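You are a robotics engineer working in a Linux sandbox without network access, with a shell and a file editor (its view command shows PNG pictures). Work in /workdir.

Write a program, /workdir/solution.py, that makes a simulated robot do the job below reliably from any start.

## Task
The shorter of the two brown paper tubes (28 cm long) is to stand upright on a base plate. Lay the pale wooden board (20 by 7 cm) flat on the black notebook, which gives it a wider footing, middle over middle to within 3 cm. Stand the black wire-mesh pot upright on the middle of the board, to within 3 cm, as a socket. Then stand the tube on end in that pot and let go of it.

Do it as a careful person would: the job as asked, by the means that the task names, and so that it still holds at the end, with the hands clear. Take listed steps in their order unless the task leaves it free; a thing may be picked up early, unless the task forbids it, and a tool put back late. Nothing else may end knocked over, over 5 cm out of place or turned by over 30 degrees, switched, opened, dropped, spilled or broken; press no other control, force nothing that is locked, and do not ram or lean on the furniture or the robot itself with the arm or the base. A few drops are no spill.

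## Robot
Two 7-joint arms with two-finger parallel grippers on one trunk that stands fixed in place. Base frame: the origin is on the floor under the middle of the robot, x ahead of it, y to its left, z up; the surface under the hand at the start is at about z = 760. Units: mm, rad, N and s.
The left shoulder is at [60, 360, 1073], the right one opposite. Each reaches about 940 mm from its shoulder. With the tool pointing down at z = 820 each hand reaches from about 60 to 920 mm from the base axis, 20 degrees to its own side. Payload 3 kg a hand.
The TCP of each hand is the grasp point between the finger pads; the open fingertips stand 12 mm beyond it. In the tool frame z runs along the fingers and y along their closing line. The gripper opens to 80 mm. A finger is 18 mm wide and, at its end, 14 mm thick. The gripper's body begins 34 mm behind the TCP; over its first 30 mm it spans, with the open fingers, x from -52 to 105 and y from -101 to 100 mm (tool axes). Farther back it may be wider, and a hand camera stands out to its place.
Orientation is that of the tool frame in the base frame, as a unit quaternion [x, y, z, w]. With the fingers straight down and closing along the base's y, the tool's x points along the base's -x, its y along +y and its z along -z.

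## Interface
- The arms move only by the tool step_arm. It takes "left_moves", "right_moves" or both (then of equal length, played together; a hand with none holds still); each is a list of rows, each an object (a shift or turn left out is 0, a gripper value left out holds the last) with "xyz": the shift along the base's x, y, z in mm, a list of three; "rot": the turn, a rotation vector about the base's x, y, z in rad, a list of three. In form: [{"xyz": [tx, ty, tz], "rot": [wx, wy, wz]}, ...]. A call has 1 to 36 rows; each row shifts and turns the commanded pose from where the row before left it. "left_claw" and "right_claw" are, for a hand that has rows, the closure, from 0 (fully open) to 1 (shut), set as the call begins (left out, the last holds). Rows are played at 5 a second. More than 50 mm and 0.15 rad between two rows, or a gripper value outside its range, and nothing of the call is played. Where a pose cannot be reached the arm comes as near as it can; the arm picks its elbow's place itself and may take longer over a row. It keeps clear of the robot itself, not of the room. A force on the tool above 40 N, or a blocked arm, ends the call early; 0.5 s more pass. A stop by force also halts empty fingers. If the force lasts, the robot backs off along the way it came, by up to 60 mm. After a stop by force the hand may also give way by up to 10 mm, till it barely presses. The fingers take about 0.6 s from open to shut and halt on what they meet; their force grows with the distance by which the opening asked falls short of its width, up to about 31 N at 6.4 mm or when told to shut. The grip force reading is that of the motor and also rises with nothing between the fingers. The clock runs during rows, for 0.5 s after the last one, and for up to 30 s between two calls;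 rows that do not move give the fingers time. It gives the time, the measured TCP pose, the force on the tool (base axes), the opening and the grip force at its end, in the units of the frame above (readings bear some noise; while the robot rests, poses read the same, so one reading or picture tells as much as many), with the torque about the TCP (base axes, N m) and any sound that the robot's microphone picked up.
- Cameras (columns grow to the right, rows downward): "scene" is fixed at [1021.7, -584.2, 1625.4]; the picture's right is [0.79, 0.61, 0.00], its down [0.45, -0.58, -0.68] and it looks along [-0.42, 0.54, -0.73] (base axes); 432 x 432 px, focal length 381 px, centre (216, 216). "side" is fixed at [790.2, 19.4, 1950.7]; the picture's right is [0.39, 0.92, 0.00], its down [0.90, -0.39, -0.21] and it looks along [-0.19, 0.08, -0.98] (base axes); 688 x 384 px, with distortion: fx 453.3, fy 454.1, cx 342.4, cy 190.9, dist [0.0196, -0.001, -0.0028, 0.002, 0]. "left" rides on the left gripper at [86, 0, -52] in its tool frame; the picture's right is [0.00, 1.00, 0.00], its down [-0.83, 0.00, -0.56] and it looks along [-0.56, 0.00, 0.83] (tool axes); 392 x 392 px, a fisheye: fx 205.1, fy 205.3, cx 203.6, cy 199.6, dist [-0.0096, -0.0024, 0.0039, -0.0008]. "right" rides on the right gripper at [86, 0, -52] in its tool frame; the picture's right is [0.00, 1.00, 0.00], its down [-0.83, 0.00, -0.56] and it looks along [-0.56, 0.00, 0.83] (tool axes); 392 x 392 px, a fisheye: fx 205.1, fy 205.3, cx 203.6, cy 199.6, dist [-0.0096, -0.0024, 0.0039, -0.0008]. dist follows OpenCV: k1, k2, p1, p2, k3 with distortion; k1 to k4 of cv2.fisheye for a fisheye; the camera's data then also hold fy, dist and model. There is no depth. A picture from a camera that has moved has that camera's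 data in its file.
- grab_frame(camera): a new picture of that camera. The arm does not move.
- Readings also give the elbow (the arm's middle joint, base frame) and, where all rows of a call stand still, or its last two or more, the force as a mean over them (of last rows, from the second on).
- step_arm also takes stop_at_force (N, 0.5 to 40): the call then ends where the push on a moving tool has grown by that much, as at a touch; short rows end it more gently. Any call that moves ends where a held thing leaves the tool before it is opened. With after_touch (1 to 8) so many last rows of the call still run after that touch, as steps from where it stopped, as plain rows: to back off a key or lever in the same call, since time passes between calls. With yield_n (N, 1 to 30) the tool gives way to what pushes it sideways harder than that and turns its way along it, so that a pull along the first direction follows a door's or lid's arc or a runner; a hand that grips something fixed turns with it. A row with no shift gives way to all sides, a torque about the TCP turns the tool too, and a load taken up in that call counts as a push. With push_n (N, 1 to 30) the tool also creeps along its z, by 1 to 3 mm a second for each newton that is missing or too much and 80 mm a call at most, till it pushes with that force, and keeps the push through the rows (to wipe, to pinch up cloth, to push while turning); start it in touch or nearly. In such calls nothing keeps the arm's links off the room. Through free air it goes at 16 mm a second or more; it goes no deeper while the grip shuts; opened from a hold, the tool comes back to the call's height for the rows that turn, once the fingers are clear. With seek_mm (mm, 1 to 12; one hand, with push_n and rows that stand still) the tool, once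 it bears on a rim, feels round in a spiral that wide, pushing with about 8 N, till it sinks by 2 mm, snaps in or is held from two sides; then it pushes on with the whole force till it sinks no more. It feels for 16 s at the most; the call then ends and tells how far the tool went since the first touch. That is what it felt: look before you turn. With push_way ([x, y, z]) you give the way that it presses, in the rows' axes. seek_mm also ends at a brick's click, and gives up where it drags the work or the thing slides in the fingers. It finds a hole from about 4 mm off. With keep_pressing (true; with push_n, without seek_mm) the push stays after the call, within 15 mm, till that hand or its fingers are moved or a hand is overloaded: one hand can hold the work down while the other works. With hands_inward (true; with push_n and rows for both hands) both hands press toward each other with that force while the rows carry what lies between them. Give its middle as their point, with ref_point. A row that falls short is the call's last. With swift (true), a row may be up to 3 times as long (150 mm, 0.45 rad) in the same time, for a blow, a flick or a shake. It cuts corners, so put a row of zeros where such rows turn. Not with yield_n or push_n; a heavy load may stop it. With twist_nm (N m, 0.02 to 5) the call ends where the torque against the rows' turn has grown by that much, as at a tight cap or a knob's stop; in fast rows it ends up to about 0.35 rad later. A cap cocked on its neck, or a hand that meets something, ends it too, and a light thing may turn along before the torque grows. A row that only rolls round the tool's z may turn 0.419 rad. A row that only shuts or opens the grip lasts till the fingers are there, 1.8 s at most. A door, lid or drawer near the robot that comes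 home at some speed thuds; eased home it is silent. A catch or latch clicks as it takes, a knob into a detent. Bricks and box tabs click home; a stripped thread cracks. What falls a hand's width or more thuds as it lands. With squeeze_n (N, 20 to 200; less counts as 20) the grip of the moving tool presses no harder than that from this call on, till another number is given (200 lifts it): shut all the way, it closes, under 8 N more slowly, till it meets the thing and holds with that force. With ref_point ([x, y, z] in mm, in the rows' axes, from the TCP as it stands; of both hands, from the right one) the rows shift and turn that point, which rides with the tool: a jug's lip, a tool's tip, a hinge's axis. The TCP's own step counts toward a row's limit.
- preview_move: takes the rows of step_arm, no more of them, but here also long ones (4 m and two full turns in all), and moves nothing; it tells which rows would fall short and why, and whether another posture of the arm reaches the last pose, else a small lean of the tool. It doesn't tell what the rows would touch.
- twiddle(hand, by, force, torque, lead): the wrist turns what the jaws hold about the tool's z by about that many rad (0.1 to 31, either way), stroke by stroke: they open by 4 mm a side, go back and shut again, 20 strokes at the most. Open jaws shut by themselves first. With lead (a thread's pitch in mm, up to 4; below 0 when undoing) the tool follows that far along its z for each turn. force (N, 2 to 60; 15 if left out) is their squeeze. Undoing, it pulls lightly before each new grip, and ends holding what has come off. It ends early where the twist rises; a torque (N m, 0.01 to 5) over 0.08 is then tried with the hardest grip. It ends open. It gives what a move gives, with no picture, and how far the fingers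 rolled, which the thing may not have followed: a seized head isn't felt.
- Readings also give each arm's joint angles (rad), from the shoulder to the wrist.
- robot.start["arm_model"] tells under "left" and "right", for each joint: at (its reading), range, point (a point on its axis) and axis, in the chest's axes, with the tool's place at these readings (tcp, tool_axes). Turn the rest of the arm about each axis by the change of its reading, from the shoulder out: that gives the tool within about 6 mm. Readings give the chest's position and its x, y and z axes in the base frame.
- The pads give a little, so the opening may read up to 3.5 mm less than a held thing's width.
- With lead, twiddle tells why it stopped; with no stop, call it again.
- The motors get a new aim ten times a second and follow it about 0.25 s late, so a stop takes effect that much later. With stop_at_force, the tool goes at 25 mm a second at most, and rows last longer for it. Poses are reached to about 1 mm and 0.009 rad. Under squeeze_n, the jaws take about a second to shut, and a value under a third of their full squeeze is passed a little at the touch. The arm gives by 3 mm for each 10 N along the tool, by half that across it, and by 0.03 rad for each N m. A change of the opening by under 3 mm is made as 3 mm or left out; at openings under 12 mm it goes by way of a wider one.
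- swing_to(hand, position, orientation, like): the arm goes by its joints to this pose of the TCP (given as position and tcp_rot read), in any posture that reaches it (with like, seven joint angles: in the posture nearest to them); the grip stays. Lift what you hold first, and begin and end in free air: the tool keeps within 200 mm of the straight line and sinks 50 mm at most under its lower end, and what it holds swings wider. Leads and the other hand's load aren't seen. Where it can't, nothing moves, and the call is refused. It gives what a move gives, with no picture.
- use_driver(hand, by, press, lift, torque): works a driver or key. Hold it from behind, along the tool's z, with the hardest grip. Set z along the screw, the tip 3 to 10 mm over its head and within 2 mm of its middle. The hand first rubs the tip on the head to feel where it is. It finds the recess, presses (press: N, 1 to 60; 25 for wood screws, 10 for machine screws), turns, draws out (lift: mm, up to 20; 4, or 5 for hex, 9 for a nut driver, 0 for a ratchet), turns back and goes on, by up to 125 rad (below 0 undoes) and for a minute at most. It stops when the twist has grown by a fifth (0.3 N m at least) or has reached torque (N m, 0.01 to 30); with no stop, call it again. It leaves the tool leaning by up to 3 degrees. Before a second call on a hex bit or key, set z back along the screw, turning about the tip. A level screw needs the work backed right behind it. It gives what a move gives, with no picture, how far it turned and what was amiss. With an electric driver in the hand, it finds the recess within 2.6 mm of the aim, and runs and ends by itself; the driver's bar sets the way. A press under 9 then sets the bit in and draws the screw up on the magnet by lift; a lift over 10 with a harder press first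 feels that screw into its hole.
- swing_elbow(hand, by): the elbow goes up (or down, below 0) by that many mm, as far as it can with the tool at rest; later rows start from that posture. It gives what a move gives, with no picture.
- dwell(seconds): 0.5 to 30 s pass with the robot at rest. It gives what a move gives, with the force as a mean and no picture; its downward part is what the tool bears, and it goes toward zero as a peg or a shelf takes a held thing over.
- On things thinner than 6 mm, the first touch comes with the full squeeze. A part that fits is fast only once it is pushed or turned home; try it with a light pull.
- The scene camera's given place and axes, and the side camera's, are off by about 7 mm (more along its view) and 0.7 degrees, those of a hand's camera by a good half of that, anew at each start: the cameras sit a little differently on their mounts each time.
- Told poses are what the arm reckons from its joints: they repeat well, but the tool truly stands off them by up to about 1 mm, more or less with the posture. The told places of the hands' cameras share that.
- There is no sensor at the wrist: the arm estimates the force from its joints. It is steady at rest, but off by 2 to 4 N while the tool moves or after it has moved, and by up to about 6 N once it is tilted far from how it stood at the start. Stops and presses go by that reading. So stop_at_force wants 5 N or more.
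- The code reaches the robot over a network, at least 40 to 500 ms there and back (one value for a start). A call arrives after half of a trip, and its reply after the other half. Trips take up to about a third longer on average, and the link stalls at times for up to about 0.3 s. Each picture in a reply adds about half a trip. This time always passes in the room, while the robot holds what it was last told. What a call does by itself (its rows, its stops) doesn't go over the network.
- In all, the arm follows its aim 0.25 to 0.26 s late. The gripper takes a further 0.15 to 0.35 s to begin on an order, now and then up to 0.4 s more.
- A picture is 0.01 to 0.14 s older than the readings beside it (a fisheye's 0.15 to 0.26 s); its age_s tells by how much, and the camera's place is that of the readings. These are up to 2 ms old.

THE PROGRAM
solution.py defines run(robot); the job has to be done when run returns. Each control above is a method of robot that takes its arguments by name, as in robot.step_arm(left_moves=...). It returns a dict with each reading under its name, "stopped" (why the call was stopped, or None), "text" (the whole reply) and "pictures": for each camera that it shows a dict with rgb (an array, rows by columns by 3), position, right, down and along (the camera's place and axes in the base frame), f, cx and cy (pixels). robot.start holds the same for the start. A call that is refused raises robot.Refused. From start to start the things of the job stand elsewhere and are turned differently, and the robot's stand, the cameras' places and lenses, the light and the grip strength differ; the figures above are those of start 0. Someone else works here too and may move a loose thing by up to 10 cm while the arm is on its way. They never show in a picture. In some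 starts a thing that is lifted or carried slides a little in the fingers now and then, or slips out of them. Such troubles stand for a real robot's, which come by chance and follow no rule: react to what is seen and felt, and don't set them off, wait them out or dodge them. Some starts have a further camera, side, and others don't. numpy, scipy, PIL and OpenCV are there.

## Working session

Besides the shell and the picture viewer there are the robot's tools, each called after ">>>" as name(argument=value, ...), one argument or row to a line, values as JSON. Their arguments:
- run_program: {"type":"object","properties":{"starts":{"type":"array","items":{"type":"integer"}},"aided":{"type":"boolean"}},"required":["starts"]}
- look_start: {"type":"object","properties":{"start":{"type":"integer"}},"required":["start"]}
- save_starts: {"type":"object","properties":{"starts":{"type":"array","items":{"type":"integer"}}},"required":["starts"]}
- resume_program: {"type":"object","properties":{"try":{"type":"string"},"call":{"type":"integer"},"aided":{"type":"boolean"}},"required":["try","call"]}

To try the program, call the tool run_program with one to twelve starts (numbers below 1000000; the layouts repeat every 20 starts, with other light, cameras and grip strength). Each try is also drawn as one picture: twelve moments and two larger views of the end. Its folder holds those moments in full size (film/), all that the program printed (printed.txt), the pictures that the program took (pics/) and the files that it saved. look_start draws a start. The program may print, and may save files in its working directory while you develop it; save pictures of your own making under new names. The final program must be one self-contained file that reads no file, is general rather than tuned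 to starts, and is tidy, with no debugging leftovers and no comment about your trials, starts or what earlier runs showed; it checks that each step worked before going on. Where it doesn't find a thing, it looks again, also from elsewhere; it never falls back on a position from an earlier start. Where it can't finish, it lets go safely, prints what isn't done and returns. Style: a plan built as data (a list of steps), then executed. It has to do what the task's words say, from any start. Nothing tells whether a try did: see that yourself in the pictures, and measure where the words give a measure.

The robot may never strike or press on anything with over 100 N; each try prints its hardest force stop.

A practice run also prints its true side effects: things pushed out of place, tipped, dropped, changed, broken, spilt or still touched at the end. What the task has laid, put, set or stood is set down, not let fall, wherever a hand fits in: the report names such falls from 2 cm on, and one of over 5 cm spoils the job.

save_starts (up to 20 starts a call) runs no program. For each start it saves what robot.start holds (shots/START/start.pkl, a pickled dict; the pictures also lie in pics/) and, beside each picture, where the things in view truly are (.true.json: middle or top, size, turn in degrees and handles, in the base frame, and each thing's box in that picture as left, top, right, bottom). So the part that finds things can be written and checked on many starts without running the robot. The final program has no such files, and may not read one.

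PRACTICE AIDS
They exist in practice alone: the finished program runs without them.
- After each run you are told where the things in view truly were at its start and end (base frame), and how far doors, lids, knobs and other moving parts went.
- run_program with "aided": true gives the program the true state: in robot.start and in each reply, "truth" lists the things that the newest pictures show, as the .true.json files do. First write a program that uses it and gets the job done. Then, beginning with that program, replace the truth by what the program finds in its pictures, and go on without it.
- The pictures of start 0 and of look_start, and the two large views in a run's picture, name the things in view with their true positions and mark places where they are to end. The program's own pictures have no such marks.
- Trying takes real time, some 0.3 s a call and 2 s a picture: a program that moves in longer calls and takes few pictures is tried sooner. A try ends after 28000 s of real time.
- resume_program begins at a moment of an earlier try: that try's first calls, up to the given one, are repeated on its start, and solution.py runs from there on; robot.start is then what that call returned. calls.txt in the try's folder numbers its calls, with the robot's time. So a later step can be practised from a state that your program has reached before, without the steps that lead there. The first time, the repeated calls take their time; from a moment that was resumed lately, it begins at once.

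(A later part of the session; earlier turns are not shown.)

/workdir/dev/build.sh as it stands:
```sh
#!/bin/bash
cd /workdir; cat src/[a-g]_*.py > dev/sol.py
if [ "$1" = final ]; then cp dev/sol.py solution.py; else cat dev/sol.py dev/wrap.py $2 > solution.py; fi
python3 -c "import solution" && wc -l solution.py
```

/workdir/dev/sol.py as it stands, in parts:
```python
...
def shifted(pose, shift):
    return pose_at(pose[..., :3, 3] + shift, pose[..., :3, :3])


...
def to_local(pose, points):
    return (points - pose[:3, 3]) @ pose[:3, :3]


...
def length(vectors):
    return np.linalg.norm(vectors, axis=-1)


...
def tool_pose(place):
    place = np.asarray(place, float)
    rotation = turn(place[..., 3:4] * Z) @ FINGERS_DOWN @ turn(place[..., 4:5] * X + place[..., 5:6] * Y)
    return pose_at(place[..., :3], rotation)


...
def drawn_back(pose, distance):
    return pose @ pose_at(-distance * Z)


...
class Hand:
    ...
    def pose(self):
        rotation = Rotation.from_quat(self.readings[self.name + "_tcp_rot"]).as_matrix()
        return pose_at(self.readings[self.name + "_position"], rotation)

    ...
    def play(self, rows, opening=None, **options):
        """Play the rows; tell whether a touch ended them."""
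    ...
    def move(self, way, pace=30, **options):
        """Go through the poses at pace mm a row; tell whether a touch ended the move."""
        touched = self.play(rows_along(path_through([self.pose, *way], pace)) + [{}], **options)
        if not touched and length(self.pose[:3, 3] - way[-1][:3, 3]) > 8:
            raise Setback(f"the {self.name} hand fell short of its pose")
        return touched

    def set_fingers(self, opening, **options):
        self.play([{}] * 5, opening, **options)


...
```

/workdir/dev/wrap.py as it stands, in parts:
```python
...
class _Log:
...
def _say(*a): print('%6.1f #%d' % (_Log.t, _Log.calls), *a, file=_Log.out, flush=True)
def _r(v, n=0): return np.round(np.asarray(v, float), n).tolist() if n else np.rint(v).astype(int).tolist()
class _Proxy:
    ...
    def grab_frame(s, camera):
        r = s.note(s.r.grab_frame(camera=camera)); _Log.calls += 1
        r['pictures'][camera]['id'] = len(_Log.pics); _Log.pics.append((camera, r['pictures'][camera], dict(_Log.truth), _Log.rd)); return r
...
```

```bash
cd /workdir; sed -n '/STEP stand the tube/,$p' runs/012_start12/res.txt | cut -c1-170 | head -60
```

```text
 116.5 #62 STEP stand the tube on end in the pot
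 123.1 #66   mv r 14 [440, -105, 1045] [215, 0, -46] op80.0/0 F [3, -1, -1] 
 126.0 #67   mv l 11 [717, 187, 931] [180, 0, 0] op79.8/0 F [1, 1, 0] 
 127.1 #68   mv l 2 [717, 189, 932] [180, 0, 0] op79.8/0 F [0, 0, 1] 
 127.1 #69 find tube [22] True [0.8, 0.83] [739, 188, 788] yaw 0 lean 90.0 err [-0.6, -1.6, 0.0]
 129.6 #70   mv l 6 [717, 188, 848] [180, 0, 0] op79.8/0 F [2, 0, 0] 
 129.6 #71 find tube [23] True [0.64, 0.77] [739, 187, 788] yaw -0 lean 90.0 err [-1.5, -2.9, 0.0]
 133.8 #72   mv l 14 [716, 188, 792] [180, 0, 0] op79.8/0 F [1, 0, 1] 
 136.9 #73   mv l 5 [716, 188, 792] [180, 0, 0] op46.0/16 F [2, 0, 1] 
 144.8 #75   mv l 35 [618, 21, 1079] [251, 0, 90] op46.0/16 F [3, 1, 0]  roll[617, 19, 1054]y-108t90
 144.8 #76 find pot [24] True [0.75, 0.81] [616, 17, 834] yaw -21 lean 0.0 err [0.5, 0.3, 0.0]
 144.8 #76 load tube [24] [0.67] prior 0.47 NEW 10.1 [616, 14, 1054] yaw 68 lean 2.1 err [-1.2, -4.8, -0.4]
 147.8 #78   mv l 6 [616, 25, 1080] [267, 0, 92] op46.0/16 F [2, 0, 1]  roll[615, 21, 1056]y86t92
 147.8 #79 find pot [25] True [0.74, 0.81] [616, 17, 834] yaw -21 lean 0.0 err [0.5, 0.3, 0.0]
 147.8 #79 load tube [25] [0.67] prior 0.65 kept [615, 17, 1056] yaw 59 lean 0.2 err [0.4, -4.3, -0.3]
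 154.6 #81   mv l 25 [616, 26, 965] [266, 0, 92] op46.0/16 F [3, 1, 4]  roll[615, 22, 941]y81t92
 156.9 #82   mv l 14 [616, 25, 956] [266, 0, 92] op46.0/16 F [3, 0, 4] stopped in row 8 (left hand): TOUCH roll[615, 22, 932]y83t92
 159.0 #83   mv l 5 [616, 25, 956] [267, 0, 92] op80.0/0 F [3, 0, 3]  roll[614, 16, 930]y-138t90
 161.5 #84   mv l 9 [623, 146, 951] [266, 0, 92] op80.0/0 F [3, 0, 2] 
 161.5 #86 find pot [26, 27] True [0.48, 0.57, 0.48, 0.48, 0.54] [618, 10, 835] yaw 108 lean 6.0 err [3.2, -7.2, 1.5]
 161.5 #86 find tube [26, 27] True [0.67, 0.82] [616, 19, 933] yaw 56 lean 3.7 err [2.0, 3.0, 2.8]
 170.3 #87   mv l 26 [651, 339, 1080] [180, 0, 0] op80.0/0 F [1, 0, 0] 
 174.2 #88   mv r 14 [650, -340, 1081] [180, 0, 0] op80.0/0 F [2, 0, 0] 
 174.2 #90 find notebook [28, 29] True [0.71, 0.77] [617, 17, 766] yaw 71 lean 0.0 err [-1.2, 1.0, 0.5]
 174.2 #90 find board [28, 29] True [0.78, 0.78] [616, 18, 779] yaw 72 lean 0.0 err [-0.3, -0.1, 0.0]
 174.2 #90 find pot [28, 29] True [0.4, 0.43, 0.39, 0.38, 0.43] [618, 10, 835] yaw 108 lean 6.0 err [3.2, -7.2, 1.5]
 174.2 #90 find tube [28, 29] False [] [616, 19, 933] yaw 56 lean 3.7 err [2.0, 3.0, 2.8]
 174.2 #90 STEP put the tube aside
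 182.5 #94   mv r 18 [434, 44, 1046] [215, 0, -46] op80.0/0 F [0, -1, -1] 
 187.8 #95   mv l 23 [661, 153, 962] [251, 1, 86] op80.0/0 F [2, 0, 3] 
 188.9 #96   mv l 2 [661, 154, 964] [250, 2, 86] op80.0/0 F [3, -1, 2] 
 188.9 #97 find tube [30] True [0.86, 0.89] [618, 26, 933] yaw 56 lean 3.7 err [4.1, 9.6, 2.8]
 191.2 #98   mv l 5 [635, 80, 959] [251, 2, 87] op80.0/0 F [3, 1, 2] 
 191.2 #99 find tube [31] True [0.73, 0.79] [618, 24, 933] yaw 56 lean 3.7 err [3.7, 7.7, 2.8]
 195.4 #100   mv l 14 [619, 26, 954] [250, 2, 86] op80.0/0 F [3, 0, 3] 
 198.1 #101   mv l 5 [619, 26, 954] [251, 1, 86] op46.2/15 F [2, 0, 3] 
 205.4 #103   mv l 32 [717, 257, 865] [180, 0, 0] op46.2/15 F [0, 0, 1]  roll[739, 259, 852]y-179t15
 205.4 #104 load tube [32] [0.51] prior 0.48 kept [739, 257, 861] yaw -0 lean 90.0 err [-0.0, -2.0, 9.4]
 209.9 #106   mv l 15 [717, 257, 803] [180, 0, 0] op46.2/15 F [1, 0, 1]  roll[740, 259, 791]y-179t15
 211.5 #107   mv l 15 [718, 258, 800] [180, 0, 0] op46.2/16 F [1, 1, 1] stopped in row 5 (left hand): TOUCH roll[740, 259, 788]y-179t16
 213.6 #108   mv l 5 [718, 258, 800] [180, 0, 0] op80.0/0 F [1, 0, 1]  roll[740, 246, 788]y180t18
 216.3 #109   mv l 10 [717, 258, 920] [180, 0, 0] op80.0/0 F [1, 1, 0]  roll[740, 218, 788]y-180t76
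 219.1 #110   mv l 10 [650, 340, 1080] [180, 0, 0] op80.0/0 F [-1, 0, 0]  roll[740, 197, 788]y-180t118
 223.4 #111   mv r 18 [650, -340, 1080] [180, 0, 0] op80.0/0 F [2, 0, 1]  roll[740, 201, 788]y-180t111
 223.4 #113 find notebook [33, 34] True [0.75, 0.8] [617, 17, 766] yaw 71 lean 0.0 err [-1.2, 1.0, 0.5]
 223.4 #113 find board [33, 34] True [0.78, 0.82] [616, 18, 779] yaw 72 lean 0.0 err [-0.3, -0.1, 0.0]
 223.4 #113 find pot [33, 34] True [0.38, 0.65, 0.61, 0.61, 0.65] [614, 17, 834] yaw 0 lean 0.0 err [-1.4, 0.1, 0.0]
 223.4 #113 find tube [33, 34] True [0.35, 0.35, 0.7, 0.7, 0.73] [739, 198, 788] yaw 0 lean 90.0 err [-0.7, -3.3, 0.0]
 223.4 #113 STEP stand the tube on end in the pot
 232.1 #117   mv r 14 [440, -106, 1045] [215, 0, -46] op80.0/0 F [2, -2, -1] 
 235.0 #118   mv l 11 [717, 197, 932] [180, 0, 0] op80.0/0 F [-1, 1, 0] 
 236.1 #119   mv l 2 [717, 198, 932] [180, 0, 0] op80.0/0 F [0, 1, 0] 
 236.1 #120 find tube [35] True [0.81, 0.87] [740, 202, 788] yaw -0 lean 90.0 err [-0.3, 0.7, 0.0]
 238.6 #121   mv l 6 [718, 202, 847] [180, 0, 0] op80.0/0 F [0, -1, -1] 
 238.6 #122 find tube [36] True [0.75, 0.8] [739, 200, 788] yaw 0 lean 90.0 err [-0.6, -1.1, 0.0]
 242.7 #123   mv l 14 [718, 200, 792] [180, 0, 0] op80.0/0 F [0, 0, 2] 
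 246.3 #124   mv l 5 [718, 200, 792] [180, 0, 0] op46.0/15 F [0, 0, 1] 
 254.2 #126   mv l 35 [615, 20, 1078] [252, 0, 90] op46.0/16 F [3, 1, 1]  roll[614, 17, 1054]y-99t90
 254.2 #127 find pot [37] True [0.75, 0.77] [619, 21, 834] yaw 0 lean 0.0 err [3.7, 4.4, 0.0]
 254.2 #127 load tube [37] [0.66] prior 0.57 NEW 6.3 [612, 14, 1056] yaw 77 lean 1.8 err [-0.5, -2.9, 2.1]
```

```bash
cd /workdir; sed -n '/STEP stand the tube/,$p' runs/012_start11/res.txt | cut -c1-190 | sed -n 9,22p; sed -n '/STEP stand the tube/,$p' runs/012_start7/res.txt | cut -c1-190 | sed -n 9,20p; grep -n "mv.*pot\[" runs/012_start7/res.txt | cut -c1-170 | tail -5
```

```text
 129.0 #77   mv l 5 [807, 165, 792] [183, 0, 0] op45.5/18 F [-1, 1, 3] 
 136.9 #79   mv l 36 [737, -73, 1069] [278, 0, 81] op45.5/18 F [0, 0, 2]  pot[743, -107, 834]y118t0 roll[738, -77, 1035]y105t88
 138.0 #80   mv l 3 [739, -89, 1079] [284, 0, 90] op45.5/18 F [0, -2, 4]  roll[741, -98, 1047]y-78t98
 138.0 #81 find pot [26] True [0.74, 0.74] [741, -108, 834] yaw 177 lean 0.0 err [-2.3, -1.1, 0.0]
 138.0 #81 load tube [26] [0.59] prior 0.30 NEW 30.7 [740, -95, 1044] yaw -79 lean 6.9 err [-0.7, 2.9, -3.0]
 140.3 #83   mv l 5 [740, -107, 1092] [283, 0, 83] op45.5/18 F [0, -1, 2]  roll[742, -112, 1059]y-63t91
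 140.3 #84 find pot [27] True [0.75, 0.74] [741, -108, 834] yaw 177 lean 0.0 err [-1.8, -0.7, 0.0]
 140.3 #84 load tube [27] [0.59] prior 0.56 kept [741, -109, 1057] yaw -33 lean 0.4 err [-1.2, 3.1, -2.2]
 146.8 #86   mv l 26 [741, -106, 977] [284, 0, 83] op45.5/17 F [0, -3, 2]  roll[742, -111, 944]y-59t91
 149.4 #87   mv l 15 [741, -106, 963] [284, 0, 83] op45.5/17 F [0, -1, 4] stopped in row 10 (left hand): TOUCH roll[742, -111, 931]y-48t91
 151.3 #88   mv l 5 [741, -106, 963] [284, 0, 83] op79.6/0 F [-1, -1, 3] 
 153.9 #89   mv l 10 [712, 9, 978] [284, 0, 83] op79.6/0 F [1, -3, 3] 
 153.9 #91 find pot [28, 29] True [0.53, 0.52, 0.53, 0.53, 0.52] [744, -109, 834] yaw 177 lean 0.0 err [1.3, -2.3, 0.0]
 153.9 #91 find tube [28, 29] True [0.6, 0.68] [741, -107, 930] yaw -171 lean 0.0 err [-1.0, 5.1, -1.5]
 159.0 #91   mv l 5 [717, 189, 792] [180, 0, 0] op45.5/18 F [-1, 0, 1] 
 166.9 #93   mv l 36 [634, 69, 1078] [268, 0, 90] op45.5/17 F [-2, 2, -1]  roll[634, 64, 1054]y-127t90
 167.7 #94   mv l 1 [634, 69, 1078] [268, 0, 90] op45.5/18 F [-2, 2, -1] 
 167.7 #95 find pot [28] True [0.75, 0.76] [633, 65, 834] yaw 0 lean 0.0 err [-0.8, 1.3, 0.0]
 167.7 #95 load tube [28] [0.65] prior 0.64 kept [634, 65, 1056] yaw 44 lean 0.1 err [-0.2, 1.1, 1.7]
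 174.2 #97   mv l 25 [633, 69, 963] [268, 0, 90] op45.5/18 F [-2, 2, 0]  roll[632, 64, 940]y-128t90
 176.2 #98   mv l 15 [633, 69, 954] [268, 0, 90] op45.5/17 F [-2, 2, 1] stopped in row 8 (left hand): TOUCH roll[633, 64, 931]y-124t90
 178.2 #99   mv l 5 [633, 69, 954] [268, 0, 90] op79.6/0 F [-2, 2, 1]  pot[628, 67, 834]y-60t0 roll[622, 70, 931]y-33t90
 180.6 #100   mv l 9 [637, 189, 954] [268, 0, 90] op79.6/0 F [-2, 1, 0]  roll[623, 69, 930]y-130t90
 180.6 #102 find pot [29, 30] True [0.44, 0.52, 0.46, 0.46, 0.54] [633, 65, 834] yaw 0 lean 0.0 err [5.2, -1.7, 0.0]
 180.6 #102 find tube [29, 30] True [0.65, 0.68] [623, 67, 930] yaw 178 lean 0.0 err [0.3, -1.8, -0.5]
 188.8 #103   mv l 25 [651, 341, 1079] [180, 0, 0] op79.6/0 F [-1, -1, 0] 
47:  88.2 #50   mv l 10 [667, 409, 1037] [178, 0, 0] op0.0/28 F [0, 2, 0]  pot[669, 394, 809]y-54t0
63: 121.3 #67   mv l 23 [623, 29, 916] [163, 0, 0] op2.7/39 F [0, 0, -2]  pot[633, 64, 881]y-62t1
66: 124.9 #71   mv l 10 [624, 28, 881] [163, 0, 0] op2.7/39 F [0, 1, 1]  pot[634, 64, 846]y-62t0
67: 127.5 #72   mv l 15 [623, 28, 869] [163, 0, 0] op2.7/40 F [0, 2, 1] stopped in row 10 (left hand): TOUCH pot[634, 64, 834]y-62t0
93: 178.2 #99   mv l 5 [633, 69, 954] [268, 0, 90] op79.6/0 F [-2, 2, 1]  pot[628, 67, 834]y-60t0 roll[622, 70, 931]y-33t90
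```

```bash
cd /workdir; sed -n 95,101p runs/012_start7/calls.txt | cut -c1-200; cat > dev/x_stick.py <<'EOF'

def run(robot):
    _Log.out = open('res.txt', 'w'); R = _Proxy(robot)
    rd = dict(robot.start); h = Hand(R, rd, 'left', 1); rng = np.random.default_rng(1)
    R.grab_frame(camera='right'); R.grab_frame(camera='left')
    T = lambda: np.array(_Log.truth['short kraft paper roll']['centre'], float)
    h.set_fingers(80)
    for ask in (0, 50, 47, 0):
        res = []
        for k in range(10):
            c = T(); tw = np.radians(268 + rng.uniform(-20, 20)); off = rng.uniform(0, 7)
            g = drawn_back(tool_pose([*(c + 22 * Z), tw, 0, np.pi / 2]), off)
            h.move([g], pace=20)
            h.set_fingers(ask, squeeze_n=20); op = h.opening; f = rd['left_finger_force']
            h.move([shifted(g, 6 * Z)], pace=5); c1 = T()
            t = h.move([shifted(g, -8 * Z)], pace=2, stop_at_force=6); c2 = T(); dz = h.pose[2, 3] - g[2, 3]
            h.set_fingers(80); d = to_local(h.pose, T()) - to_local(h.pose, c2)
            print(ask, 'off %.1f op %.1f f %.0f lift %.0f touch %s dz %.1f moved' % (off, op, f, c1[2] - c[2], t, dz), np.round(d), _Log.truth['short kraft paper roll']['tilt'], file=open('x.txt', 'a'))
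EOF
dev/build.sh dev dev/x_stick.py
```

```text
95 167.8 s grab_frame
96 168.6 s preview_move
97 174.2 s step_arm
98 176.2 s step_arm
99 178.2 s step_arm
100 180.6 s step_arm
101 180.7 s grab_frame
1043 solution.py
```

>>> resume_program(
  try="runs/012_start7",
  call=99,
  aided=true,
)

```text
start 7: the program crashed; ended at 278 s after 55 calls; force stops 0; side effects: short kraft roll is still touched; picture: runs/013_start7/film.png
truly, at the start (base frame, mm): scrap board middle [595.0, -234.0, 766.0], turned 90.0 degrees; notebook middle [636.0, 65.0, 766.0], turned 89.0 degrees; pen pot middle [680.0, 507.0, 809.0], turned -57.0 degrees; short kraft paper roll middle [740.0, 190.0, 788.0], turned -180.0 degrees; glue nozzle cap middle [925.0, -230.0, 896.0], turned -110.0 degrees; stapler arm middle [835.0, -79.0, 801.0], turned to -0.0 degrees (shut 0.0, open 9.0); spare slat middle [805.0, 470.0, 762.0], turned 91.0 degrees; glue stick cap middle [885.0, -350.0, 842.0], turned -70.0 degrees; stapler middle [835.0, -80.0, 776.0], turned 98.0 degrees; white glue bottle middle [925.0, -230.0, 823.0], turned -110.0 degrees
truly, at the end (base frame, mm): scrap board middle [637.0, 66.0, 779.0], turned -1.0 degrees; notebook middle [636.0, 65.0, 766.0], turned 89.0 degrees; pen pot middle [606.0, 68.0, 834.0], turned -64.0 degrees; short kraft paper roll middle [599.0, 69.0, 931.0], turned -137.0 degrees; stapler arm middle [835.0, -79.0, 801.0], turned to -0.0 degrees (shut 0.0, open 9.0); stapler middle [835.0, -80.0, 776.0], turned 98.0 degrees; binder clip handle middle [912.0, 11.0, 779.0], turned to -0.0 degrees (shut 0.0, open 42.0); binder clip middle [914.0, 11.0, 767.0], turned 110.0 degrees; binder clip handle middle [955.0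, -18.0, 779.0], turned to -0.0 degrees (shut 0.0, open 42.0); binder clip middle [954.0, -16.0, 767.0], turned -170.0 degrees; eraser middle [940.0, -130.0, 766.0], turned 120.0 degrees; glue nozzle cap middle [925.0, -230.0, 896.0], turned -110.0 degrees
truly, parts that move: stapler arm turns from 0 (shut) to 9 (open) degrees: -0 at the start, -0 to -0 on the way, -0 at the end; spring clamp arm turns from 0 (shut) to 36 (open) degrees: -0 at the start, -0 to -0 on the way, -0 at the end; spring clamp arm turns from 0 (shut) to 36 (open) degrees: -0 at the start, -0 to -0 on the way, -0 at the end; spring clamp arm turns from 0 (shut) to 36 (open) degrees: -0 at the start, -0 to -0 on the way, -0 at the end; binder clip handle turns from 0 (shut) to 42 (open) degrees: -0 at the start, -0 to -0 on the way, -0 at the end; binder clip handle turns from 0 (shut) to 42 (open) degrees: -0 at the start, -0 to -0 on the way, -0 at the end; binder clip handle turns from 0 (shut) to 42 (open) degrees: -0 at the start, -0 to -0 on the way, -0 at the end; left glasses arm turns from 0 (shut) to 72 (open) degrees: 0 at the start, 0 to 0 on the way, 0 at the end
Traceback (most recent call last):
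  File "solution.py", line 1039, in run
    h.set_fingers(ask, squeeze_n=20); op = h.opening; f = rd['left_finger_force']
    ~~~~~~~~~~~~~^^^^^^^^^^^^^^^^^^^
  File "solution.py", line 490, in set_fingers
    self.play([{}] * 5, opening, **options)
    ~~~~~~~~~^^^^^^^^^^^^^^^^^^^^^^^^^^^^^^
  File "solution.py", line 479, in play
    raise Setback(f"the {self.name} hand was stopped: {stopped}")
<run_path>.Setback: the left hand was stopped: stopped in row 2 (left hand): the held thing left the tool; the commanded pose is now the measured one
```

```bash
cd /workdir; cat runs/013_start7/x.txt; tail -8 runs/013_start7/res.txt | cut -c1-170 | head -4
```

```text
0 off 6.7 op 46.4 f 19 lift 5 touch True dz -0.3 moved [ 0. 12. -1.] 90
0 off 6.6 op 45.7 f 17 lift 6 touch True dz -0.4 moved [-1. -0.  0.] 90
0 off 3.0 op 46.1 f 18 lift 6 touch True dz 0.1 moved [-0. 12.  2.] 90
0 off 2.9 op 46.3 f 17 lift 6 touch True dz 0.0 moved [0. 1. 1.] 90
0 off 0.2 op 45.7 f 17 lift 7 touch True dz -0.8 moved [0. 0. 0.] 90
0 off 3.8 op 46.3 f 17 lift 6 touch True dz -0.4 moved [0. 0. 0.] 90
0 off 5.5 op 46.4 f 17 lift 5 touch True dz 0.0 moved [0. 0. 0.] 90
0 off 3.2 op 46.3 f 17 lift 6 touch True dz 0.3 moved [0. 0. 0.] 90
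0 off 2.8 op 45.7 f 18 lift 6 touch True dz 0.2 moved [-1.  0. -1.] 90
0 off 1.8 op 45.7 f 18 lift 7 touch True dz -0.6 moved [0. 0. 0.] 90
 264.8 #48   mv l 5 [599, 71, 953] [254, 0, 90] op79.9/0 F [-2, 2, 1] 
 265.7 #49   mv l 2 [598, 70, 951] [256, 0, 90] op79.9/0 F [-1, 2, 2] 
 269.1 #50   mv l 5 [598, 70, 951] [256, 0, 90] op45.7/18 F [-1, 2, 2] 
 270.3 #51   mv l 3 [599, 72, 958] [256, 0, 90] op45.7/18 F [-2, 3, 0]  roll[599, 70, 937]y-144t90
```

```bash
cd /workdir; tail -22 runs/013_start7/res.txt | grep mv | cut -c1-170 | tail -4; python3 - <<'EOF'
s=open('/workdir/dev/x_stick.py').read()
s=s.replace("(0, 50, 47, 0)","(50, 48, 52)").replace("range(10)","range(14)")
s=s.replace("    h.set_fingers(80)\n    for","    p0 = h.play\n    def play(*a, **k):\n        try: return p0(*a, **k)\n        except Setback as e: print('  !', str(e)[:90], file=open('x.txt', 'a'))\n    h.play = play\n    h.set_fingers(80)\n    for")
open('/workdir/dev/x_stick.py','w').write(s)
EOF
dev/build.sh dev dev/x_stick.py
```

```text
 272.2 #52   mv l 9 [599, 71, 951] [256, 0, 90] op45.7/18 F [-2, 3, 3] stopped in row 7 (left hand): TOUCH roll[599, 69, 930]y-136t90
 274.4 #53   mv l 5 [599, 71, 951] [256, 0, 90] op79.7/0 F [-2, 3, 2] 
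 276.0 #54   mv l 5 [599, 71, 952] [278, 0, 90] op79.7/0 F [-3, 2, 0] 
 278.4 #55   mv l 5 [599, 71, 951] [278, 0, 90] op45.4/20 F [-3, 2, 0] stopped in row 2 (left hand): the held thing left the tool
1048 solution.py
```

>>> resume_program(
  try="runs/012_start7",
  call=99,
  aided=true,
)

```text
start 7: the program crashed; ended at 214 s after 22 calls; force stops 0; side effects: short kraft roll is still touched; picture: runs/014_start7/film.png
truly, at the start (base frame, mm): scrap board middle [595.0, -234.0, 766.0], turned 90.0 degrees; notebook middle [636.0, 65.0, 766.0], turned 89.0 degrees; pen pot middle [680.0, 507.0, 809.0], turned -57.0 degrees; short kraft paper roll middle [740.0, 190.0, 788.0], turned -180.0 degrees; glue nozzle cap middle [925.0, -230.0, 896.0], turned -110.0 degrees; stapler arm middle [835.0, -79.0, 801.0], turned to -0.0 degrees (shut 0.0, open 9.0); spare slat middle [805.0, 470.0, 762.0], turned 91.0 degrees; glue stick cap middle [885.0, -350.0, 842.0], turned -70.0 degrees; stapler middle [835.0, -80.0, 776.0], turned 98.0 degrees; white glue bottle middle [925.0, -230.0, 823.0], turned -110.0 degrees
truly, at the end (base frame, mm): scrap board middle [637.0, 66.0, 779.0], turned -1.0 degrees; notebook middle [636.0, 65.0, 766.0], turned 89.0 degrees; pen pot middle [616.0, 69.0, 834.0], turned -59.0 degrees; short kraft paper roll middle [611.0, 72.0, 931.0], turned -9.0 degrees; stapler arm middle [835.0, -79.0, 801.0], turned to -0.0 degrees (shut 0.0, open 9.0); stapler middle [835.0, -80.0, 776.0], turned 98.0 degrees; binder clip handle middle [912.0, 11.0, 779.0], turned to -0.0 degrees (shut 0.0, open 42.0); binder clip middle [914.0, 11.0, 767.0], turned 110.0 degrees; binder clip handle middle [955.0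, -18.0, 779.0], turned to -0.0 degrees (shut 0.0, open 42.0); binder clip middle [954.0, -16.0, 767.0], turned -170.0 degrees; eraser middle [940.0, -130.0, 766.0], turned 120.0 degrees; glue nozzle cap middle [925.0, -230.0, 896.0], turned -110.0 degrees
truly, parts that move: stapler arm turns from 0 (shut) to 9 (open) degrees: -0 at the start, -0 to -0 on the way, -0 at the end; binder clip handle turns from 0 (shut) to 42 (open) degrees: -0 at the start, -0 to -0 on the way, -0 at the end; binder clip handle turns from 0 (shut) to 42 (open) degrees: -0 at the start, -0 to -0 on the way, -0 at the end
Traceback (most recent call last):
  File "solution.py", line 1046, in run
    t = h.move([shifted(g, -8 * Z)], pace=2, stop_at_force=6); c2 = T(); dz = h.pose[2, 3] - g[2, 3]
  File "solution.py", line 486, in move
    raise Setback(f"the {self.name} hand fell short of its pose")
<run_path>.Setback: the left hand fell short of its pose
```

```bash
cd /workdir; cat runs/014_start7/x.txt
```

```text
50 off 6.7 op 50.2 f 6 lift 5 touch True dz -0.2 moved [-0. 12. -1.] 90
  ! the left hand was stopped: stopped in row 5 (left hand): the held thing left the tool; the
50 off 6.6 op 50.0 f 5 lift 6 touch True dz -1.1 moved [-1.  0. -1.] 90
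50 off 3.0 op 50.4 f 6 lift 6 touch True dz -0.3 moved [-1.  0. -1.] 90
  ! the left hand was stopped: stopped in row 3 (left hand): the held thing left the tool; the
  ! the left hand was stopped: stopped in row 4 (left hand): the held thing left the tool; the
```

```bash
cd /workdir; cat > dev/x_pic.py <<'EOF'

def run(robot):
    _Log.out = open('res.txt', 'w'); R = _Proxy(robot)
    rd = dict(robot.start); h = Hand(R, rd, 'left', 1); g = Hand(R, rd, 'right', -1)
    a = R.grab_frame(camera='left')['pictures']['left']['rgb']
    g.move([tool_pose([610, -60, 1130, np.radians(255), 0, -0.6])])
    b = R.grab_frame(camera='right')['pictures']['right']['rgb']
    for k in range(8): h.move([drawn_back(h.pose, 4)], pace=2); _say(_Log.truth['short kraft paper roll']['centre'])
    cv2.imwrite('two.png', cv2.resize(np.hstack([a, b]), None, fx=2, fy=2, interpolation=cv2.INTER_CUBIC)[..., ::-1])
EOF
dev/build.sh dev dev/x_pic.py; ls runs/003_start1; tail -12 runs/003_start1/calls.txt; tail -15 runs/003_start1/printed.txt | cut -c1-220; cat shots/0/pics/000_scene.true.json | head -c 1500
```

```text
1034 solution.py
calls.txt
film
film.png
log.pkl
pics
printed.txt
solution.py
61 75.1 s grab_frame
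62 77.2 s step_arm
63 77.4 s grab_frame
64 77.6 s grab_frame
65 77.8 s grab_frame
66 83.2 s step_arm
67 85.3 s step_arm
68 87.3 s step_arm
69 89.2 s step_arm
70 89.3 s grab_frame
71 89.5 s grab_frame
72 89.8 s grab_frame
-30 left hand would fall short: row 9, 10 (row 9: joint 5 at its end (1 is at the shoulder); short by 92.0 mm and 0.017 rad; another posture of the arm reaches the last pose)
-390 left hand would fall short: row 8, 9, 10 (row 8: joint 5 at its end (1 is at the shoulder); short by 16.0 mm and 0.436 rad; another posture of the arm reaches the last pose)
-360 every row is in reach
turn 74.5 left [703.2, 192.6, 1080.7] F [-0.3, 1.4, -0.1] op 45.8 17.8 q [-0.19, 0.503, 0.148, 1.745, 1.475, 1.569, 0.901]   {}
       scrap bo [705.0, 12.0, 779.0] y49.0 t0 | notebook [705.0, 12.0, 766.0] y-41.0 t0 | pen pot [703.0, 12.0, 834.0] y-5.0 t0 | short kr [703.0, 193.0, 1046.0] y-72.0 t89
over 77.2 left [703.8, 11.6, 1082.6] F [0.8, 2.9, -0.6] op 45.8 17.9 q [0.052, 0.555, 0.239, 1.667, 1.623, 1.288, 0.909]   {}
       scrap bo [705.0, 12.0, 779.0] y49.0 t0 | notebook [705.0, 12.0, 766.0] y-41.0 t0 | pen pot [703.0, 12.0, 834.0] y-5.0 t0 | short kr [704.0, 13.0, 1048.0] y-76.0 t89
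insert 83.2 left [703.4, 11.6, 971.9] F [-0.5, 4.1, 0.9] op 45.8 17.7 q [0.051, 0.749, 0.239, 1.632, 1.625, 1.3, 0.742]   {}
       scrap bo [705.0, 12.0, 779.0] y49.0 t0 | notebook [705.0, 12.0, 766.0] y-41.0 t0 | pen pot [703.0, 12.0, 834.0] y-5.0 t0 | short kr [703.0, 12.0, 937.0] y-145.0 t90
place 85.3 left [703.1, 11.6, 964.9] F [0.1, 3.4, 0.8] op 45.8 17.6 q [0.051, 0.761, 0.241, 1.628, 1.623, 1.299, 0.733] STOP stopped in row 7 (left hand): the force on the tool changed by as much as was asked; the comman
       scrap bo [705.0, 12.0, 779.0] y49.0 t0 | notebook [705.0, 12.0, 766.0] y-41.0 t0 | pen pot [703.0, 12.0, 834.0] y-5.0 t0 | short kr [703.0, 12.0, 930.0] y-139.0 t90
grip 87.3 left [703.2, 11.7, 965.1] F [0.4, 3.8, 0.5] op 79.8 0.3 q [0.051, 0.761, 0.241, 1.63, 1.623, 1.297, 0.74]   {}
       scrap bo [705.0, 12.0, 779.0] y49.0 t0 | notebook [705.0, 12.0, 766.0] y-41.0 t0 | pen pot [698.0, 15.0, 834.0] y-3.0 t0 | short kr [691.0, 17.0, 931.0] y-43.0 t90
back 89.2 left [703.1, 101.4, 964.8] F [-1.5, 2.7, 0.5] op 79.8 0.1 q [-0.068, 0.717, 0.194, 1.7, 1.543, 1.424, 0.73]   {}
       scrap bo [705.0, 12.0, 779.0] y49.0 t0 | notebook [705.0, 12.0, 766.0] y-41.0 t0 | pen pot [686.0, 86.0, 830.0] y-40.0 t9 | short kr [690.0, 90.0, 930.0] y35.0 t93
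{"time_s": 0.0, "things": [{"name": "scrap board", "centre": [705.0, -344.0, 766.0], "size": [200.0, 60.0, 12.0], "yaw": 90.0, "tilt": 0, "foot_top_z": [760.0, 772.0], "box": [133, 305, 209, 385]}, {"name": "notebook", "centre": [678.0, -135.0, 766.0], "size": [155.0, 210.0, 13.0], "yaw": -90.0, "tilt": 0, "foot_top_z": [760.0, 773.0], "box": [170, 242, 265, 321]}, {"name": "pen pot", "centre": [728.0, 498.0, 809.0], "size": [80.0, 80.0, 98.0], "yaw": 172.0, "tilt": 0, "foot_top_z": [760.0, 858.0], "box": [328, 138, 360, 175]}, {"name": "short kraft paper roll", "centre": [693.0, 234.0, 788.0], "size": [283.0, 56.0, 56.0], "yaw": 172.0, "tilt": 0, "foot_top_z": [760.0, 816.0], "box": [255, 170, 338, 231]}, {"name": "stapler arm", "centre": [885.0, -78.0, 801.0], "handles": [[891.0, -119.0, 816.0]], "moves": "turns", "axis": [0.99, 0.14, 0.0], "pivot": [877.0, -21.0, 784.0], "now": -0.0, "shut_open": [0.0, 9.0], "box": [283, 277, 314, 324]}]}
```

>>> resume_program(
  try="runs/012_start7",
  call=99,
  aided=true,
)

```text
start 7: the program ran to its end; ended at 192 s after 11 calls; force stops 0; side effects: none; picture: runs/015_start7/film.png
truly, at the start (base frame, mm): scrap board middle [595.0, -234.0, 766.0], turned 90.0 degrees; notebook middle [636.0, 65.0, 766.0], turned 89.0 degrees; pen pot middle [680.0, 507.0, 809.0], turned -57.0 degrees; short kraft paper roll middle [740.0, 190.0, 788.0], turned -180.0 degrees; glue nozzle cap middle [925.0, -230.0, 896.0], turned -110.0 degrees; stapler arm middle [835.0, -79.0, 801.0], turned to -0.0 degrees (shut 0.0, open 9.0); spare slat middle [805.0, 470.0, 762.0], turned 91.0 degrees; glue stick cap middle [885.0, -350.0, 842.0], turned -70.0 degrees; stapler middle [835.0, -80.0, 776.0],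 turned 98.0 degrees; white glue bottle middle [925.0, -230.0, 823.0], turned -110.0 degrees
truly, at the end (base frame, mm): scrap board middle [637.0, 66.0, 779.0], turned -1.0 degrees; notebook middle [636.0, 65.0, 766.0], turned 89.0 degrees; pen pot middle [628.0, 67.0, 834.0], turned -60.0 degrees; short kraft paper roll middle [621.0, 70.0, 931.0], turned -106.0 degrees; stapler arm middle [835.0, -79.0, 801.0], turned to -0.0 degrees (shut 0.0, open 9.0); stapler middle [835.0, -80.0, 776.0], turned 98.0 degrees; binder clip handle middle [912.0, 11.0, 779.0], turned to -0.0 degrees (shut 0.0, open 42.0); binder clip middle [914.0, 11.0, 767.0], turned 110.0 degrees; binder clip handle middle [955.0, -18.0, 779.0], turned to -0.0 degrees (shut 0.0, open 42.0); binder clip middle [954.0, -16.0, 767.0], turned -170.0 degrees; eraser middle [940.0, -130.0, 766.0], turned 120.0 degrees; glue nozzle cap middle [925.0, -230.0, 896.0], turned -110.0 degrees; black tumbler middle [1032.0, -38.0, 823.0], turned 90.0 degrees
truly, parts that move: stapler arm turns from 0 (shut) to 9 (open) degrees: -0 at the start, -0 to -0 on the way, -0 at the end; binder clip handle turns from 0 (shut) to 42 (open) degrees: -0 at the start, -0 to -0 on the way, -0 at the end; binder clip handle turns from 0 (shut) to 42 (open) degrees: -0 at the start, -0 to -0 on the way, -0 at the end
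```

View /workdir/runs/015_start7/two.png

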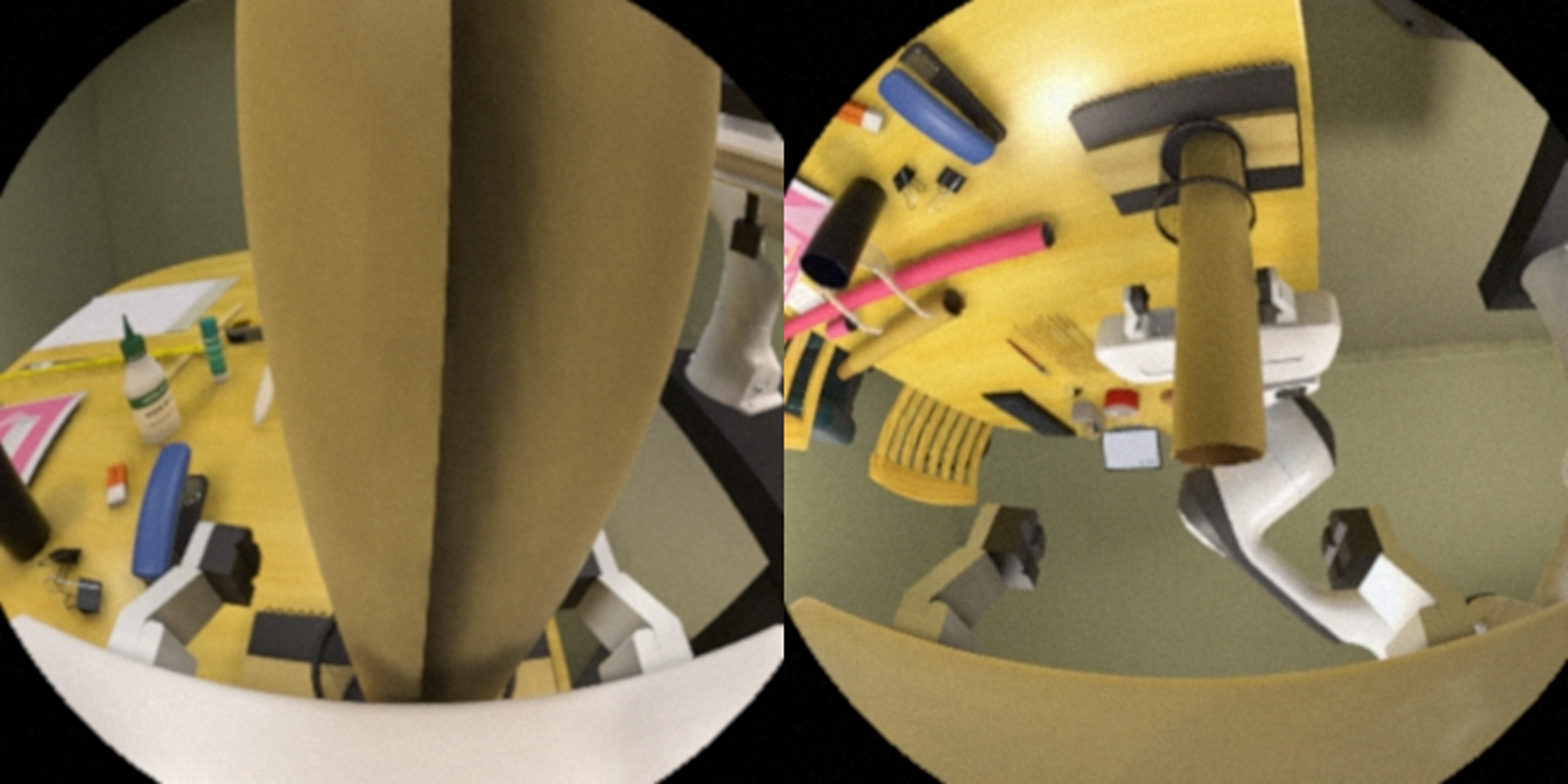

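```bash
cd /workdir; grep mv runs/014_start7/res.txt | cut -c1-180; grep mv runs/015_start7/res.txt | cut -c1-150
```

```text
 180.1 #3   mv l 5 [633, 69, 954] [268, 0, 90] op79.6/0 F [-2, 2, 1] 
 181.1 #4   mv l 2 [622, 76, 953] [269, 0, 90] op79.6/0 F [-1, 1, 1]  roll[620, 70, 930]y-134t90
 184.3 #5   mv l 5 [622, 76, 953] [269, 0, 90] op50.2/6 F [-2, 1, 0]  roll[622, 70, 931]y-78t90
 185.4 #6   mv l 3 [622, 76, 958] [269, 0, 90] op50.2/7 F [-2, 1, -1]  roll[622, 70, 936]y-75t90
 187.2 #7   mv l 8 [622, 76, 953] [268, 0, 90] op50.2/6 F [-2, 2, 1] stopped in row 6 (left hand): TOUCH roll[622, 70, 931]y-26t90
 189.2 #8   mv l 5 [622, 76, 953] [269, -1, 90] op79.9/0 F [-3, 2, 1]  pot[616, 69, 834]y-59t0 roll[610, 71, 931]y18t90
 190.6 #9   mv l 4 [612, 78, 953] [253, 0, 90] op79.9/0 F [-2, 1, 0]  roll[608, 70, 931]y-104t90
 193.0 #10   mv l 5 [612, 78, 952] [253, 0, 90] op50.0/5 F [-2, 1, 0] stopped in row 5 (left hand): the held thing left the tool roll[610, 70, 931]y-124t90
 194.2 #11   mv l 3 [611, 77, 958] [253, 0, 90] op50.0/5 F [-2, 1, -2]  roll[609, 69, 937]y-126t90
 196.1 #12   mv l 8 [612, 77, 952] [253, 0, 90] op49.9/5 F [-1, 1, 0] stopped in row 6 (left hand): TOUCH roll[610, 68, 931]y-112t90
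 198.0 #13   mv l 5 [613, 77, 952] [253, 0, 90] op79.9/0 F [-1, 1, 0] 
 199.2 #14   mv l 3 [610, 72, 952] [261, 0, 90] op79.9/0 F [-2, 3, 1] 
 202.0 #15   mv l 5 [610, 72, 952] [261, 0, 90] op50.4/6 F [-2, 3, 1] 
 203.2 #16   mv l 3 [610, 72, 957] [261, 0, 90] op50.4/6 F [-2, 3, 0]  roll[610, 70, 936]y-137t89
 204.9 #17   mv l 8 [611, 72, 952] [260, 0, 90] op50.4/6 F [-2, 2, 0] stopped in row 6 (left hand): TOUCH roll[610, 70, 931]y-105t89
 206.9 #18   mv l 5 [611, 72, 952] [260, 0, 90] op79.9/0 F [-2, 2, 0] 
 208.5 #19   mv l 5 [610, 74, 953] [281, 0, 90] op79.9/0 F [-2, 2, 0] 
 211.0 #20   mv l 5 [610, 74, 952] [281, 0, 90] op45.5/21 F [-2, 2, 0] stopped in row 3 (left hand): the held thing left the tool
 213.2 #21   mv l 3 [610, 74, 958] [281, 0, 90] op51.7/6 F [-2, 3, 0]  roll[610, 72, 936]y179t90
 214.2 #22   mv l 9 [609, 74, 953] [281, 0, 90] op49.7/0 F [-2, 3, 2] stopped in row 4 (left hand): the held thing left the tool roll[611, 72, 931]y-5t90
 180.9 #2   mv r 9 [610, -60, 1129] [255, 0, -34] op79.9/0 F [0, -1, 1]  roll[622, 67, 931]y-60t89
 182.4 #4   mv l 4 [633, 73, 954] [268, 0, 90] op79.6/0 F [-1, 0, 0]  roll[621, 70, 931]y20t90
 183.6 #5   mv l 3 [634, 77, 954] [268, 0, 90] op79.6/0 F [-1, 0, 0] 
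 185.0 #6   mv l 4 [633, 81, 954] [268, 0, 90] op79.6/0 F [-2, 0, 0] 
 186.4 #7   mv l 4 [634, 85, 954] [268, 0, 90] op79.6/0 F [-2, 1, 0] 
 187.8 #8   mv l 4 [634, 88, 954] [268, 0, 90] op79.6/0 F [-2, 1, 0] 
 189.0 #9   mv l 3 [634, 93, 954] [268, 0, 90] op79.6/0 F [-2, 1, 0] 
 190.4 #10   mv l 4 [633, 97, 954] [268, 0, 90] op79.6/0 F [-2, 1, 0] 
 191.8 #11   mv l 4 [634, 100, 954] [268, 0, 90] op79.6/0 F [-2, 1, 0] 
```

```bash
cd /workdir; grep mv runs/011_start9/res.txt | tail -5 | cut -c1-150; cat > dev/x_stick.py <<'EOF'

def run(robot):
    _Log.out = open('res.txt', 'w'); R = _Proxy(robot); out = open('x.txt', 'w')
    rd = dict(robot.start); h = Hand(R, rd, 'left', 1); rng = np.random.default_rng(SEED)
    R.grab_frame(camera='right'); R.grab_frame(camera='left')
    T = lambda n='short kraft paper roll': np.array(_Log.truth[n]['centre'], float)
    p0 = h.play; stops = []
    def play(*a, **k):
        try: return p0(*a, **k)
        except Setback as e: stops.append(_Log.calls); return True
    h.play = play
    home = T('pen pot')
    for k in range(N):
        ask, sq = METHODS[k % len(METHODS)]; stops.clear()
        c = T(); tw = np.radians(275 + rng.uniform(-18, 18)); off = rng.uniform(0, 7)
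        g = drawn_back(tool_pose([*(c + 22 * Z), tw, 0, np.pi / 2]), off)
        h.move([g], pace=20, **({'opening': 60} if ask else {}))
        h.set_fingers(ask, squeeze_n=sq); op = h.opening; f = rd['left_finger_force']
        to = T('pen pot') - c; to[2] = 0; e = home - T('pen pot'); to += np.clip(e, -6, 6) * [1, 1, 0] * (length(e) > 6) * 2
        g = shifted(g, to)
        h.move([shifted(g, 6 * Z)], pace=5); c1 = T()
        t = h.move([shifted(g, -8 * Z)], pace=2, stop_at_force=6); c2 = T(); dz = h.pose[2, 3] - g[2, 3]; op2 = h.opening
        h.set_fingers(80); d = to_local(h.pose, T()) - to_local(h.pose, c2)
        print(ask, 'off %.1f op %.1f %.1f f %.0f lift %.0f touch %s dz %.1f moved' % (off, op, op2, f, c1[2] - c[2], t, dz), _r(d), 'STUCK' if abs(d[1]) > 6 else '', stops or '', file=out, flush=True)
        if abs(d[1]) > 6:
            p = h.pose
            for j in range(3):
                c3 = T(); h.move([shifted(drawn_back(p, 5), -25 * Z)], pace=4); c4 = T(); h.move([drawn_back(p, 16)], pace=4)
                print('    cure: dragged', _r(c4 - c3), _r(T() - c4), _Log.truth['short kraft paper roll']['tilt'], file=out, flush=True)
                if length(T() - c4) < 5: break
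                h.move([p], pace=4)
SEED, N, METHODS = 2, 90, [(0, 20), (47, 200), (45, 200)]
EOF
dev/build.sh dev dev/x_stick.py
```

```text
 203.4 #116   mv l 9 [720, 153, 969] [271, 0, 86] op80.1 F [-1, 0, -2] 
 211.7 #119   mv l 25 [649, 340, 1081] [180, 0, 0] op80.1 F [-1, 2, -1] 
 215.4 #120   mv r 14 [650, -340, 1080] [180, 0, 0] op80.1 F [1, 1, -1] 
 220.7 #123   mv r 4 [650, -340, 1080] [180, 0, 0] op80.1 F [1, 1, -1] 
 222.1 #124   mv l 4 [650, 340, 1080] [180, 0, 0] op80.1 F [0, 1, -1] 
1057 solution.py
```

>>> resume_program(
  try="runs/011_start9",
  call=115,
  aided=true,
)

```text
start 9: the program ran to its end; ended at 1023 s after 462 calls; force stops 0; side effects: none; picture: runs/016_start9/film.png
truly, at the start (base frame, mm): scrap board middle [662.0, -243.0, 766.0], turned 90.0 degrees; notebook middle [723.0, 28.0, 766.0], turned -119.0 degrees; pen pot middle [680.0, 361.0, 809.0], turned -13.0 degrees; short kraft paper roll middle [864.0, 254.0, 788.0], turned -6.0 degrees
truly, at the end (base frame, mm): scrap board middle [725.0, 27.0, 779.0], turned -29.0 degrees; notebook middle [723.0, 28.0, 766.0], turned -119.0 degrees; pen pot middle [726.0, 26.0, 834.0], turned -3.0 degrees; short kraft paper roll middle [726.0, 25.0, 931.0], turned 81.0 degrees; stapler arm middle [935.0, -79.0, 801.0], turned to -0.0 degrees (shut 0.0, open 9.0); stapler middle [935.0, -80.0, 776.0], turned 98.0 degrees; binder clip handle middle [1012.0, 11.0, 779.0], turned to -0.0 degrees (shut 0.0, open 42.0); binder clip middle [1014.0, 11.0, 767.0], turned 110.0 degrees; binder clip handle middle [1055.0, -18.0, 779.0], turned to -0.0 degrees (shut 0.0, open 42.0); binder clip middle [1054.0, -16.0, 767.0], turned -170.0 degrees;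 eraser middle [1040.0, -130.0, 766.0], turned 120.0 degrees; glue nozzle cap middle [1025.0, -230.0, 896.0], turned -110.0 degrees; white glue bottle middle [1025.0, -230.0, 823.0], turned -110.0 degrees; black tumbler middle [1132.0, -38.0, 823.0], turned 90.0 degrees; bone folder middle [905.0, -315.0, 763.0], turned 96.0 degrees
truly, parts that move: stapler arm turns from 0 (shut) to 9 (open) degrees: -0 at the start, -0 to -0 on the way, -0 at the end; spring clamp arm turns from 0 (shut) to 36 (open) degrees: -0 at the start, -0 to -0 on the way, -0 at the end; binder clip handle turns from 0 (shut) to 42 (open) degrees: -0 at the start, -0 to -0 on the way, -0 at the end; binder clip handle turns from 0 (shut) to 42 (open) degrees: -0 at the start, -0 to -0 on the way, -0 at the end; binder clip handle turns from 0 (shut) to 42 (open) degrees: -0 at the start, -0 to -0 on the way, -0 at the end; left glasses arm turns from 0 (shut) to 72 (open) degrees: 0 at the start, 0 to 0 on the way, 0 at the end
```

```bash
cd /workdir; f=runs/016_start9/x.txt; wc -l $f; grep -E "STUCK|cure|\[[0-9]+(, [0-9]+)*\]$|False" $f; for a in 0 47 45; do grep "^$a " $f | awk '{n++; o+=$5; f+=$8; if(m==""||$8<m)m=$8; if($8>M)M=$8} END{print n,o/n,f/n,m,M}'; done; head -6 $f
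```

```text
95 runs/016_start9/x.txt
47 off 4.6 op 44.5 44.5 f 26 lift 6 touch True dz -0.5 moved [0, 0, 1]  [24]
47 off 4.4 op 47.6 48.2 f 8 lift 6 touch True dz 0.1 moved [0, 0, -1]  [39]
47 off 3.6 op 46.5 44.5 f 33 lift 6 touch True dz 0.0 moved [0, 7, -2] STUCK [54]
    cure: dragged [0, 0, 0] [0, 0, 0] 90
0 off 6.5 op 45.9 45.9 f 19 lift 6 touch True dz -0.1 moved [0, -12, 0] STUCK 
    cure: dragged [-1, 0, 0] [0, 0, 0] 90
0 off 4.2 op 45.6 45.6 f 20 lift 6 touch True dz -0.4 moved [0, 12, -4] STUCK 
    cure: dragged [0, 0, 0] [0, 0, 0] 90
47 off 3.1 op 44.5 48.2 f 25 lift 6 touch True dz -0.1 moved [0, 1, -1]  [105]
45 off 1.5 op 46.8 46.8 f 15 lift 6 touch True dz -0.1 moved [0, -9, -1] STUCK 
    cure: dragged [0, 0, 0] [0, 0, 0] 90
45 off 5.8 op 47.0 47.0 f 15 lift 6 touch True dz -0.9 moved [0, -11, 1] STUCK 
    cure: dragged [-1, 0, 0] [0, 0, 0] 90
47 off 4.3 op 44.5 44.5 f 26 lift 6 touch True dz -0.2 moved [0, 0, 0]  [184]
47 off 3.5 op 44.5 44.5 f 26 lift 5 touch True dz -0.1 moved [0, 0, 0]  [199]
47 off 2.1 op 44.5 44.5 f 26 lift 6 touch True dz -0.2 moved [0, 0, 1]  [214]
47 off 5.8 op 56.8 44.8 f 0 lift 6 touch True dz 0.0 moved [0, 0, -1]  [229]
47 off 1.5 op 44.5 44.5 f 26 lift 6 touch True dz -0.1 moved [0, 0, 0]  [259]
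47 off 1.3 op 44.5 44.5 f 26 lift 6 touch True dz 0.5 moved [0, -1, 0]  [289]
47 off 2.7 op 44.5 44.5 f 26 lift 5 touch True dz 0.3 moved [0, 0, 0]  [319]
47 off 2.8 op 44.5 44.5 f 25 lift 6 touch True dz -0.3 moved [0, 0, -1]  [334]
47 off 5.7 op 44.5 44.5 f 25 lift 6 touch True dz -0.3 moved [0, 0, 0]  [379]
47 off 2.5 op 44.5 44.5 f 25 lift 6 touch True dz -0.4 moved [0, 0, 0]  [394]
47 off 3.0 op 44.2 44.5 f 26 lift 5 touch True dz 2.6 moved [0, -4, 2]  [439, 441]
47 off 4.7 op 44.5 44.5 f 26 lift 6 touch True dz -0.1 moved [0, 0, 0]  [454]
30 45.6733 18.7 17 20
30 46.94 16.9333 0 33
30 46.9833 13.2333 12 17
0 off 2.1 op 45.9 45.4 f 20 lift 6 touch True dz -0.1 moved [0, 0, 0]  
47 off 0.6 op 49.0 48.7 f 12 lift 7 touch True dz -0.3 moved [0, 2, -2]  
45 off 5.1 op 47.3 47.3 f 12 lift 6 touch True dz -0.5 moved [0, 0, 0]  
0 off 0.4 op 45.9 45.9 f 17 lift 6 touch True dz 0.0 moved [0, -1, 0]  
47 off 4.6 op 44.5 44.5 f 26 lift 6 touch True dz -0.5 moved [0, 0, 1]  [24]
45 off 1.1 op 47.0 47.0 f 15 lift 6 touch True dz -0.7 moved [0, -1, -3]  
```

```bash
cd /workdir; cat > dev/x_pic.py <<'EOF'

def run(robot):
    _Log.out = open('res.txt', 'w'); R = _Proxy(robot)
    rd = dict(robot.start); h = Hand(R, rd, 'left', 1)
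    R.grab_frame(camera='left'); R.grab_frame(camera='scene')
    p = h.pose
    h.move([shifted(drawn_back(p, 5), -25 * Z)], pace=4)
    for k in range(4): h.move([drawn_back(h.pose, 5)], pace=4)
EOF
dev/build.sh dev dev/x_pic.py
```

```text
1033 solution.py
```

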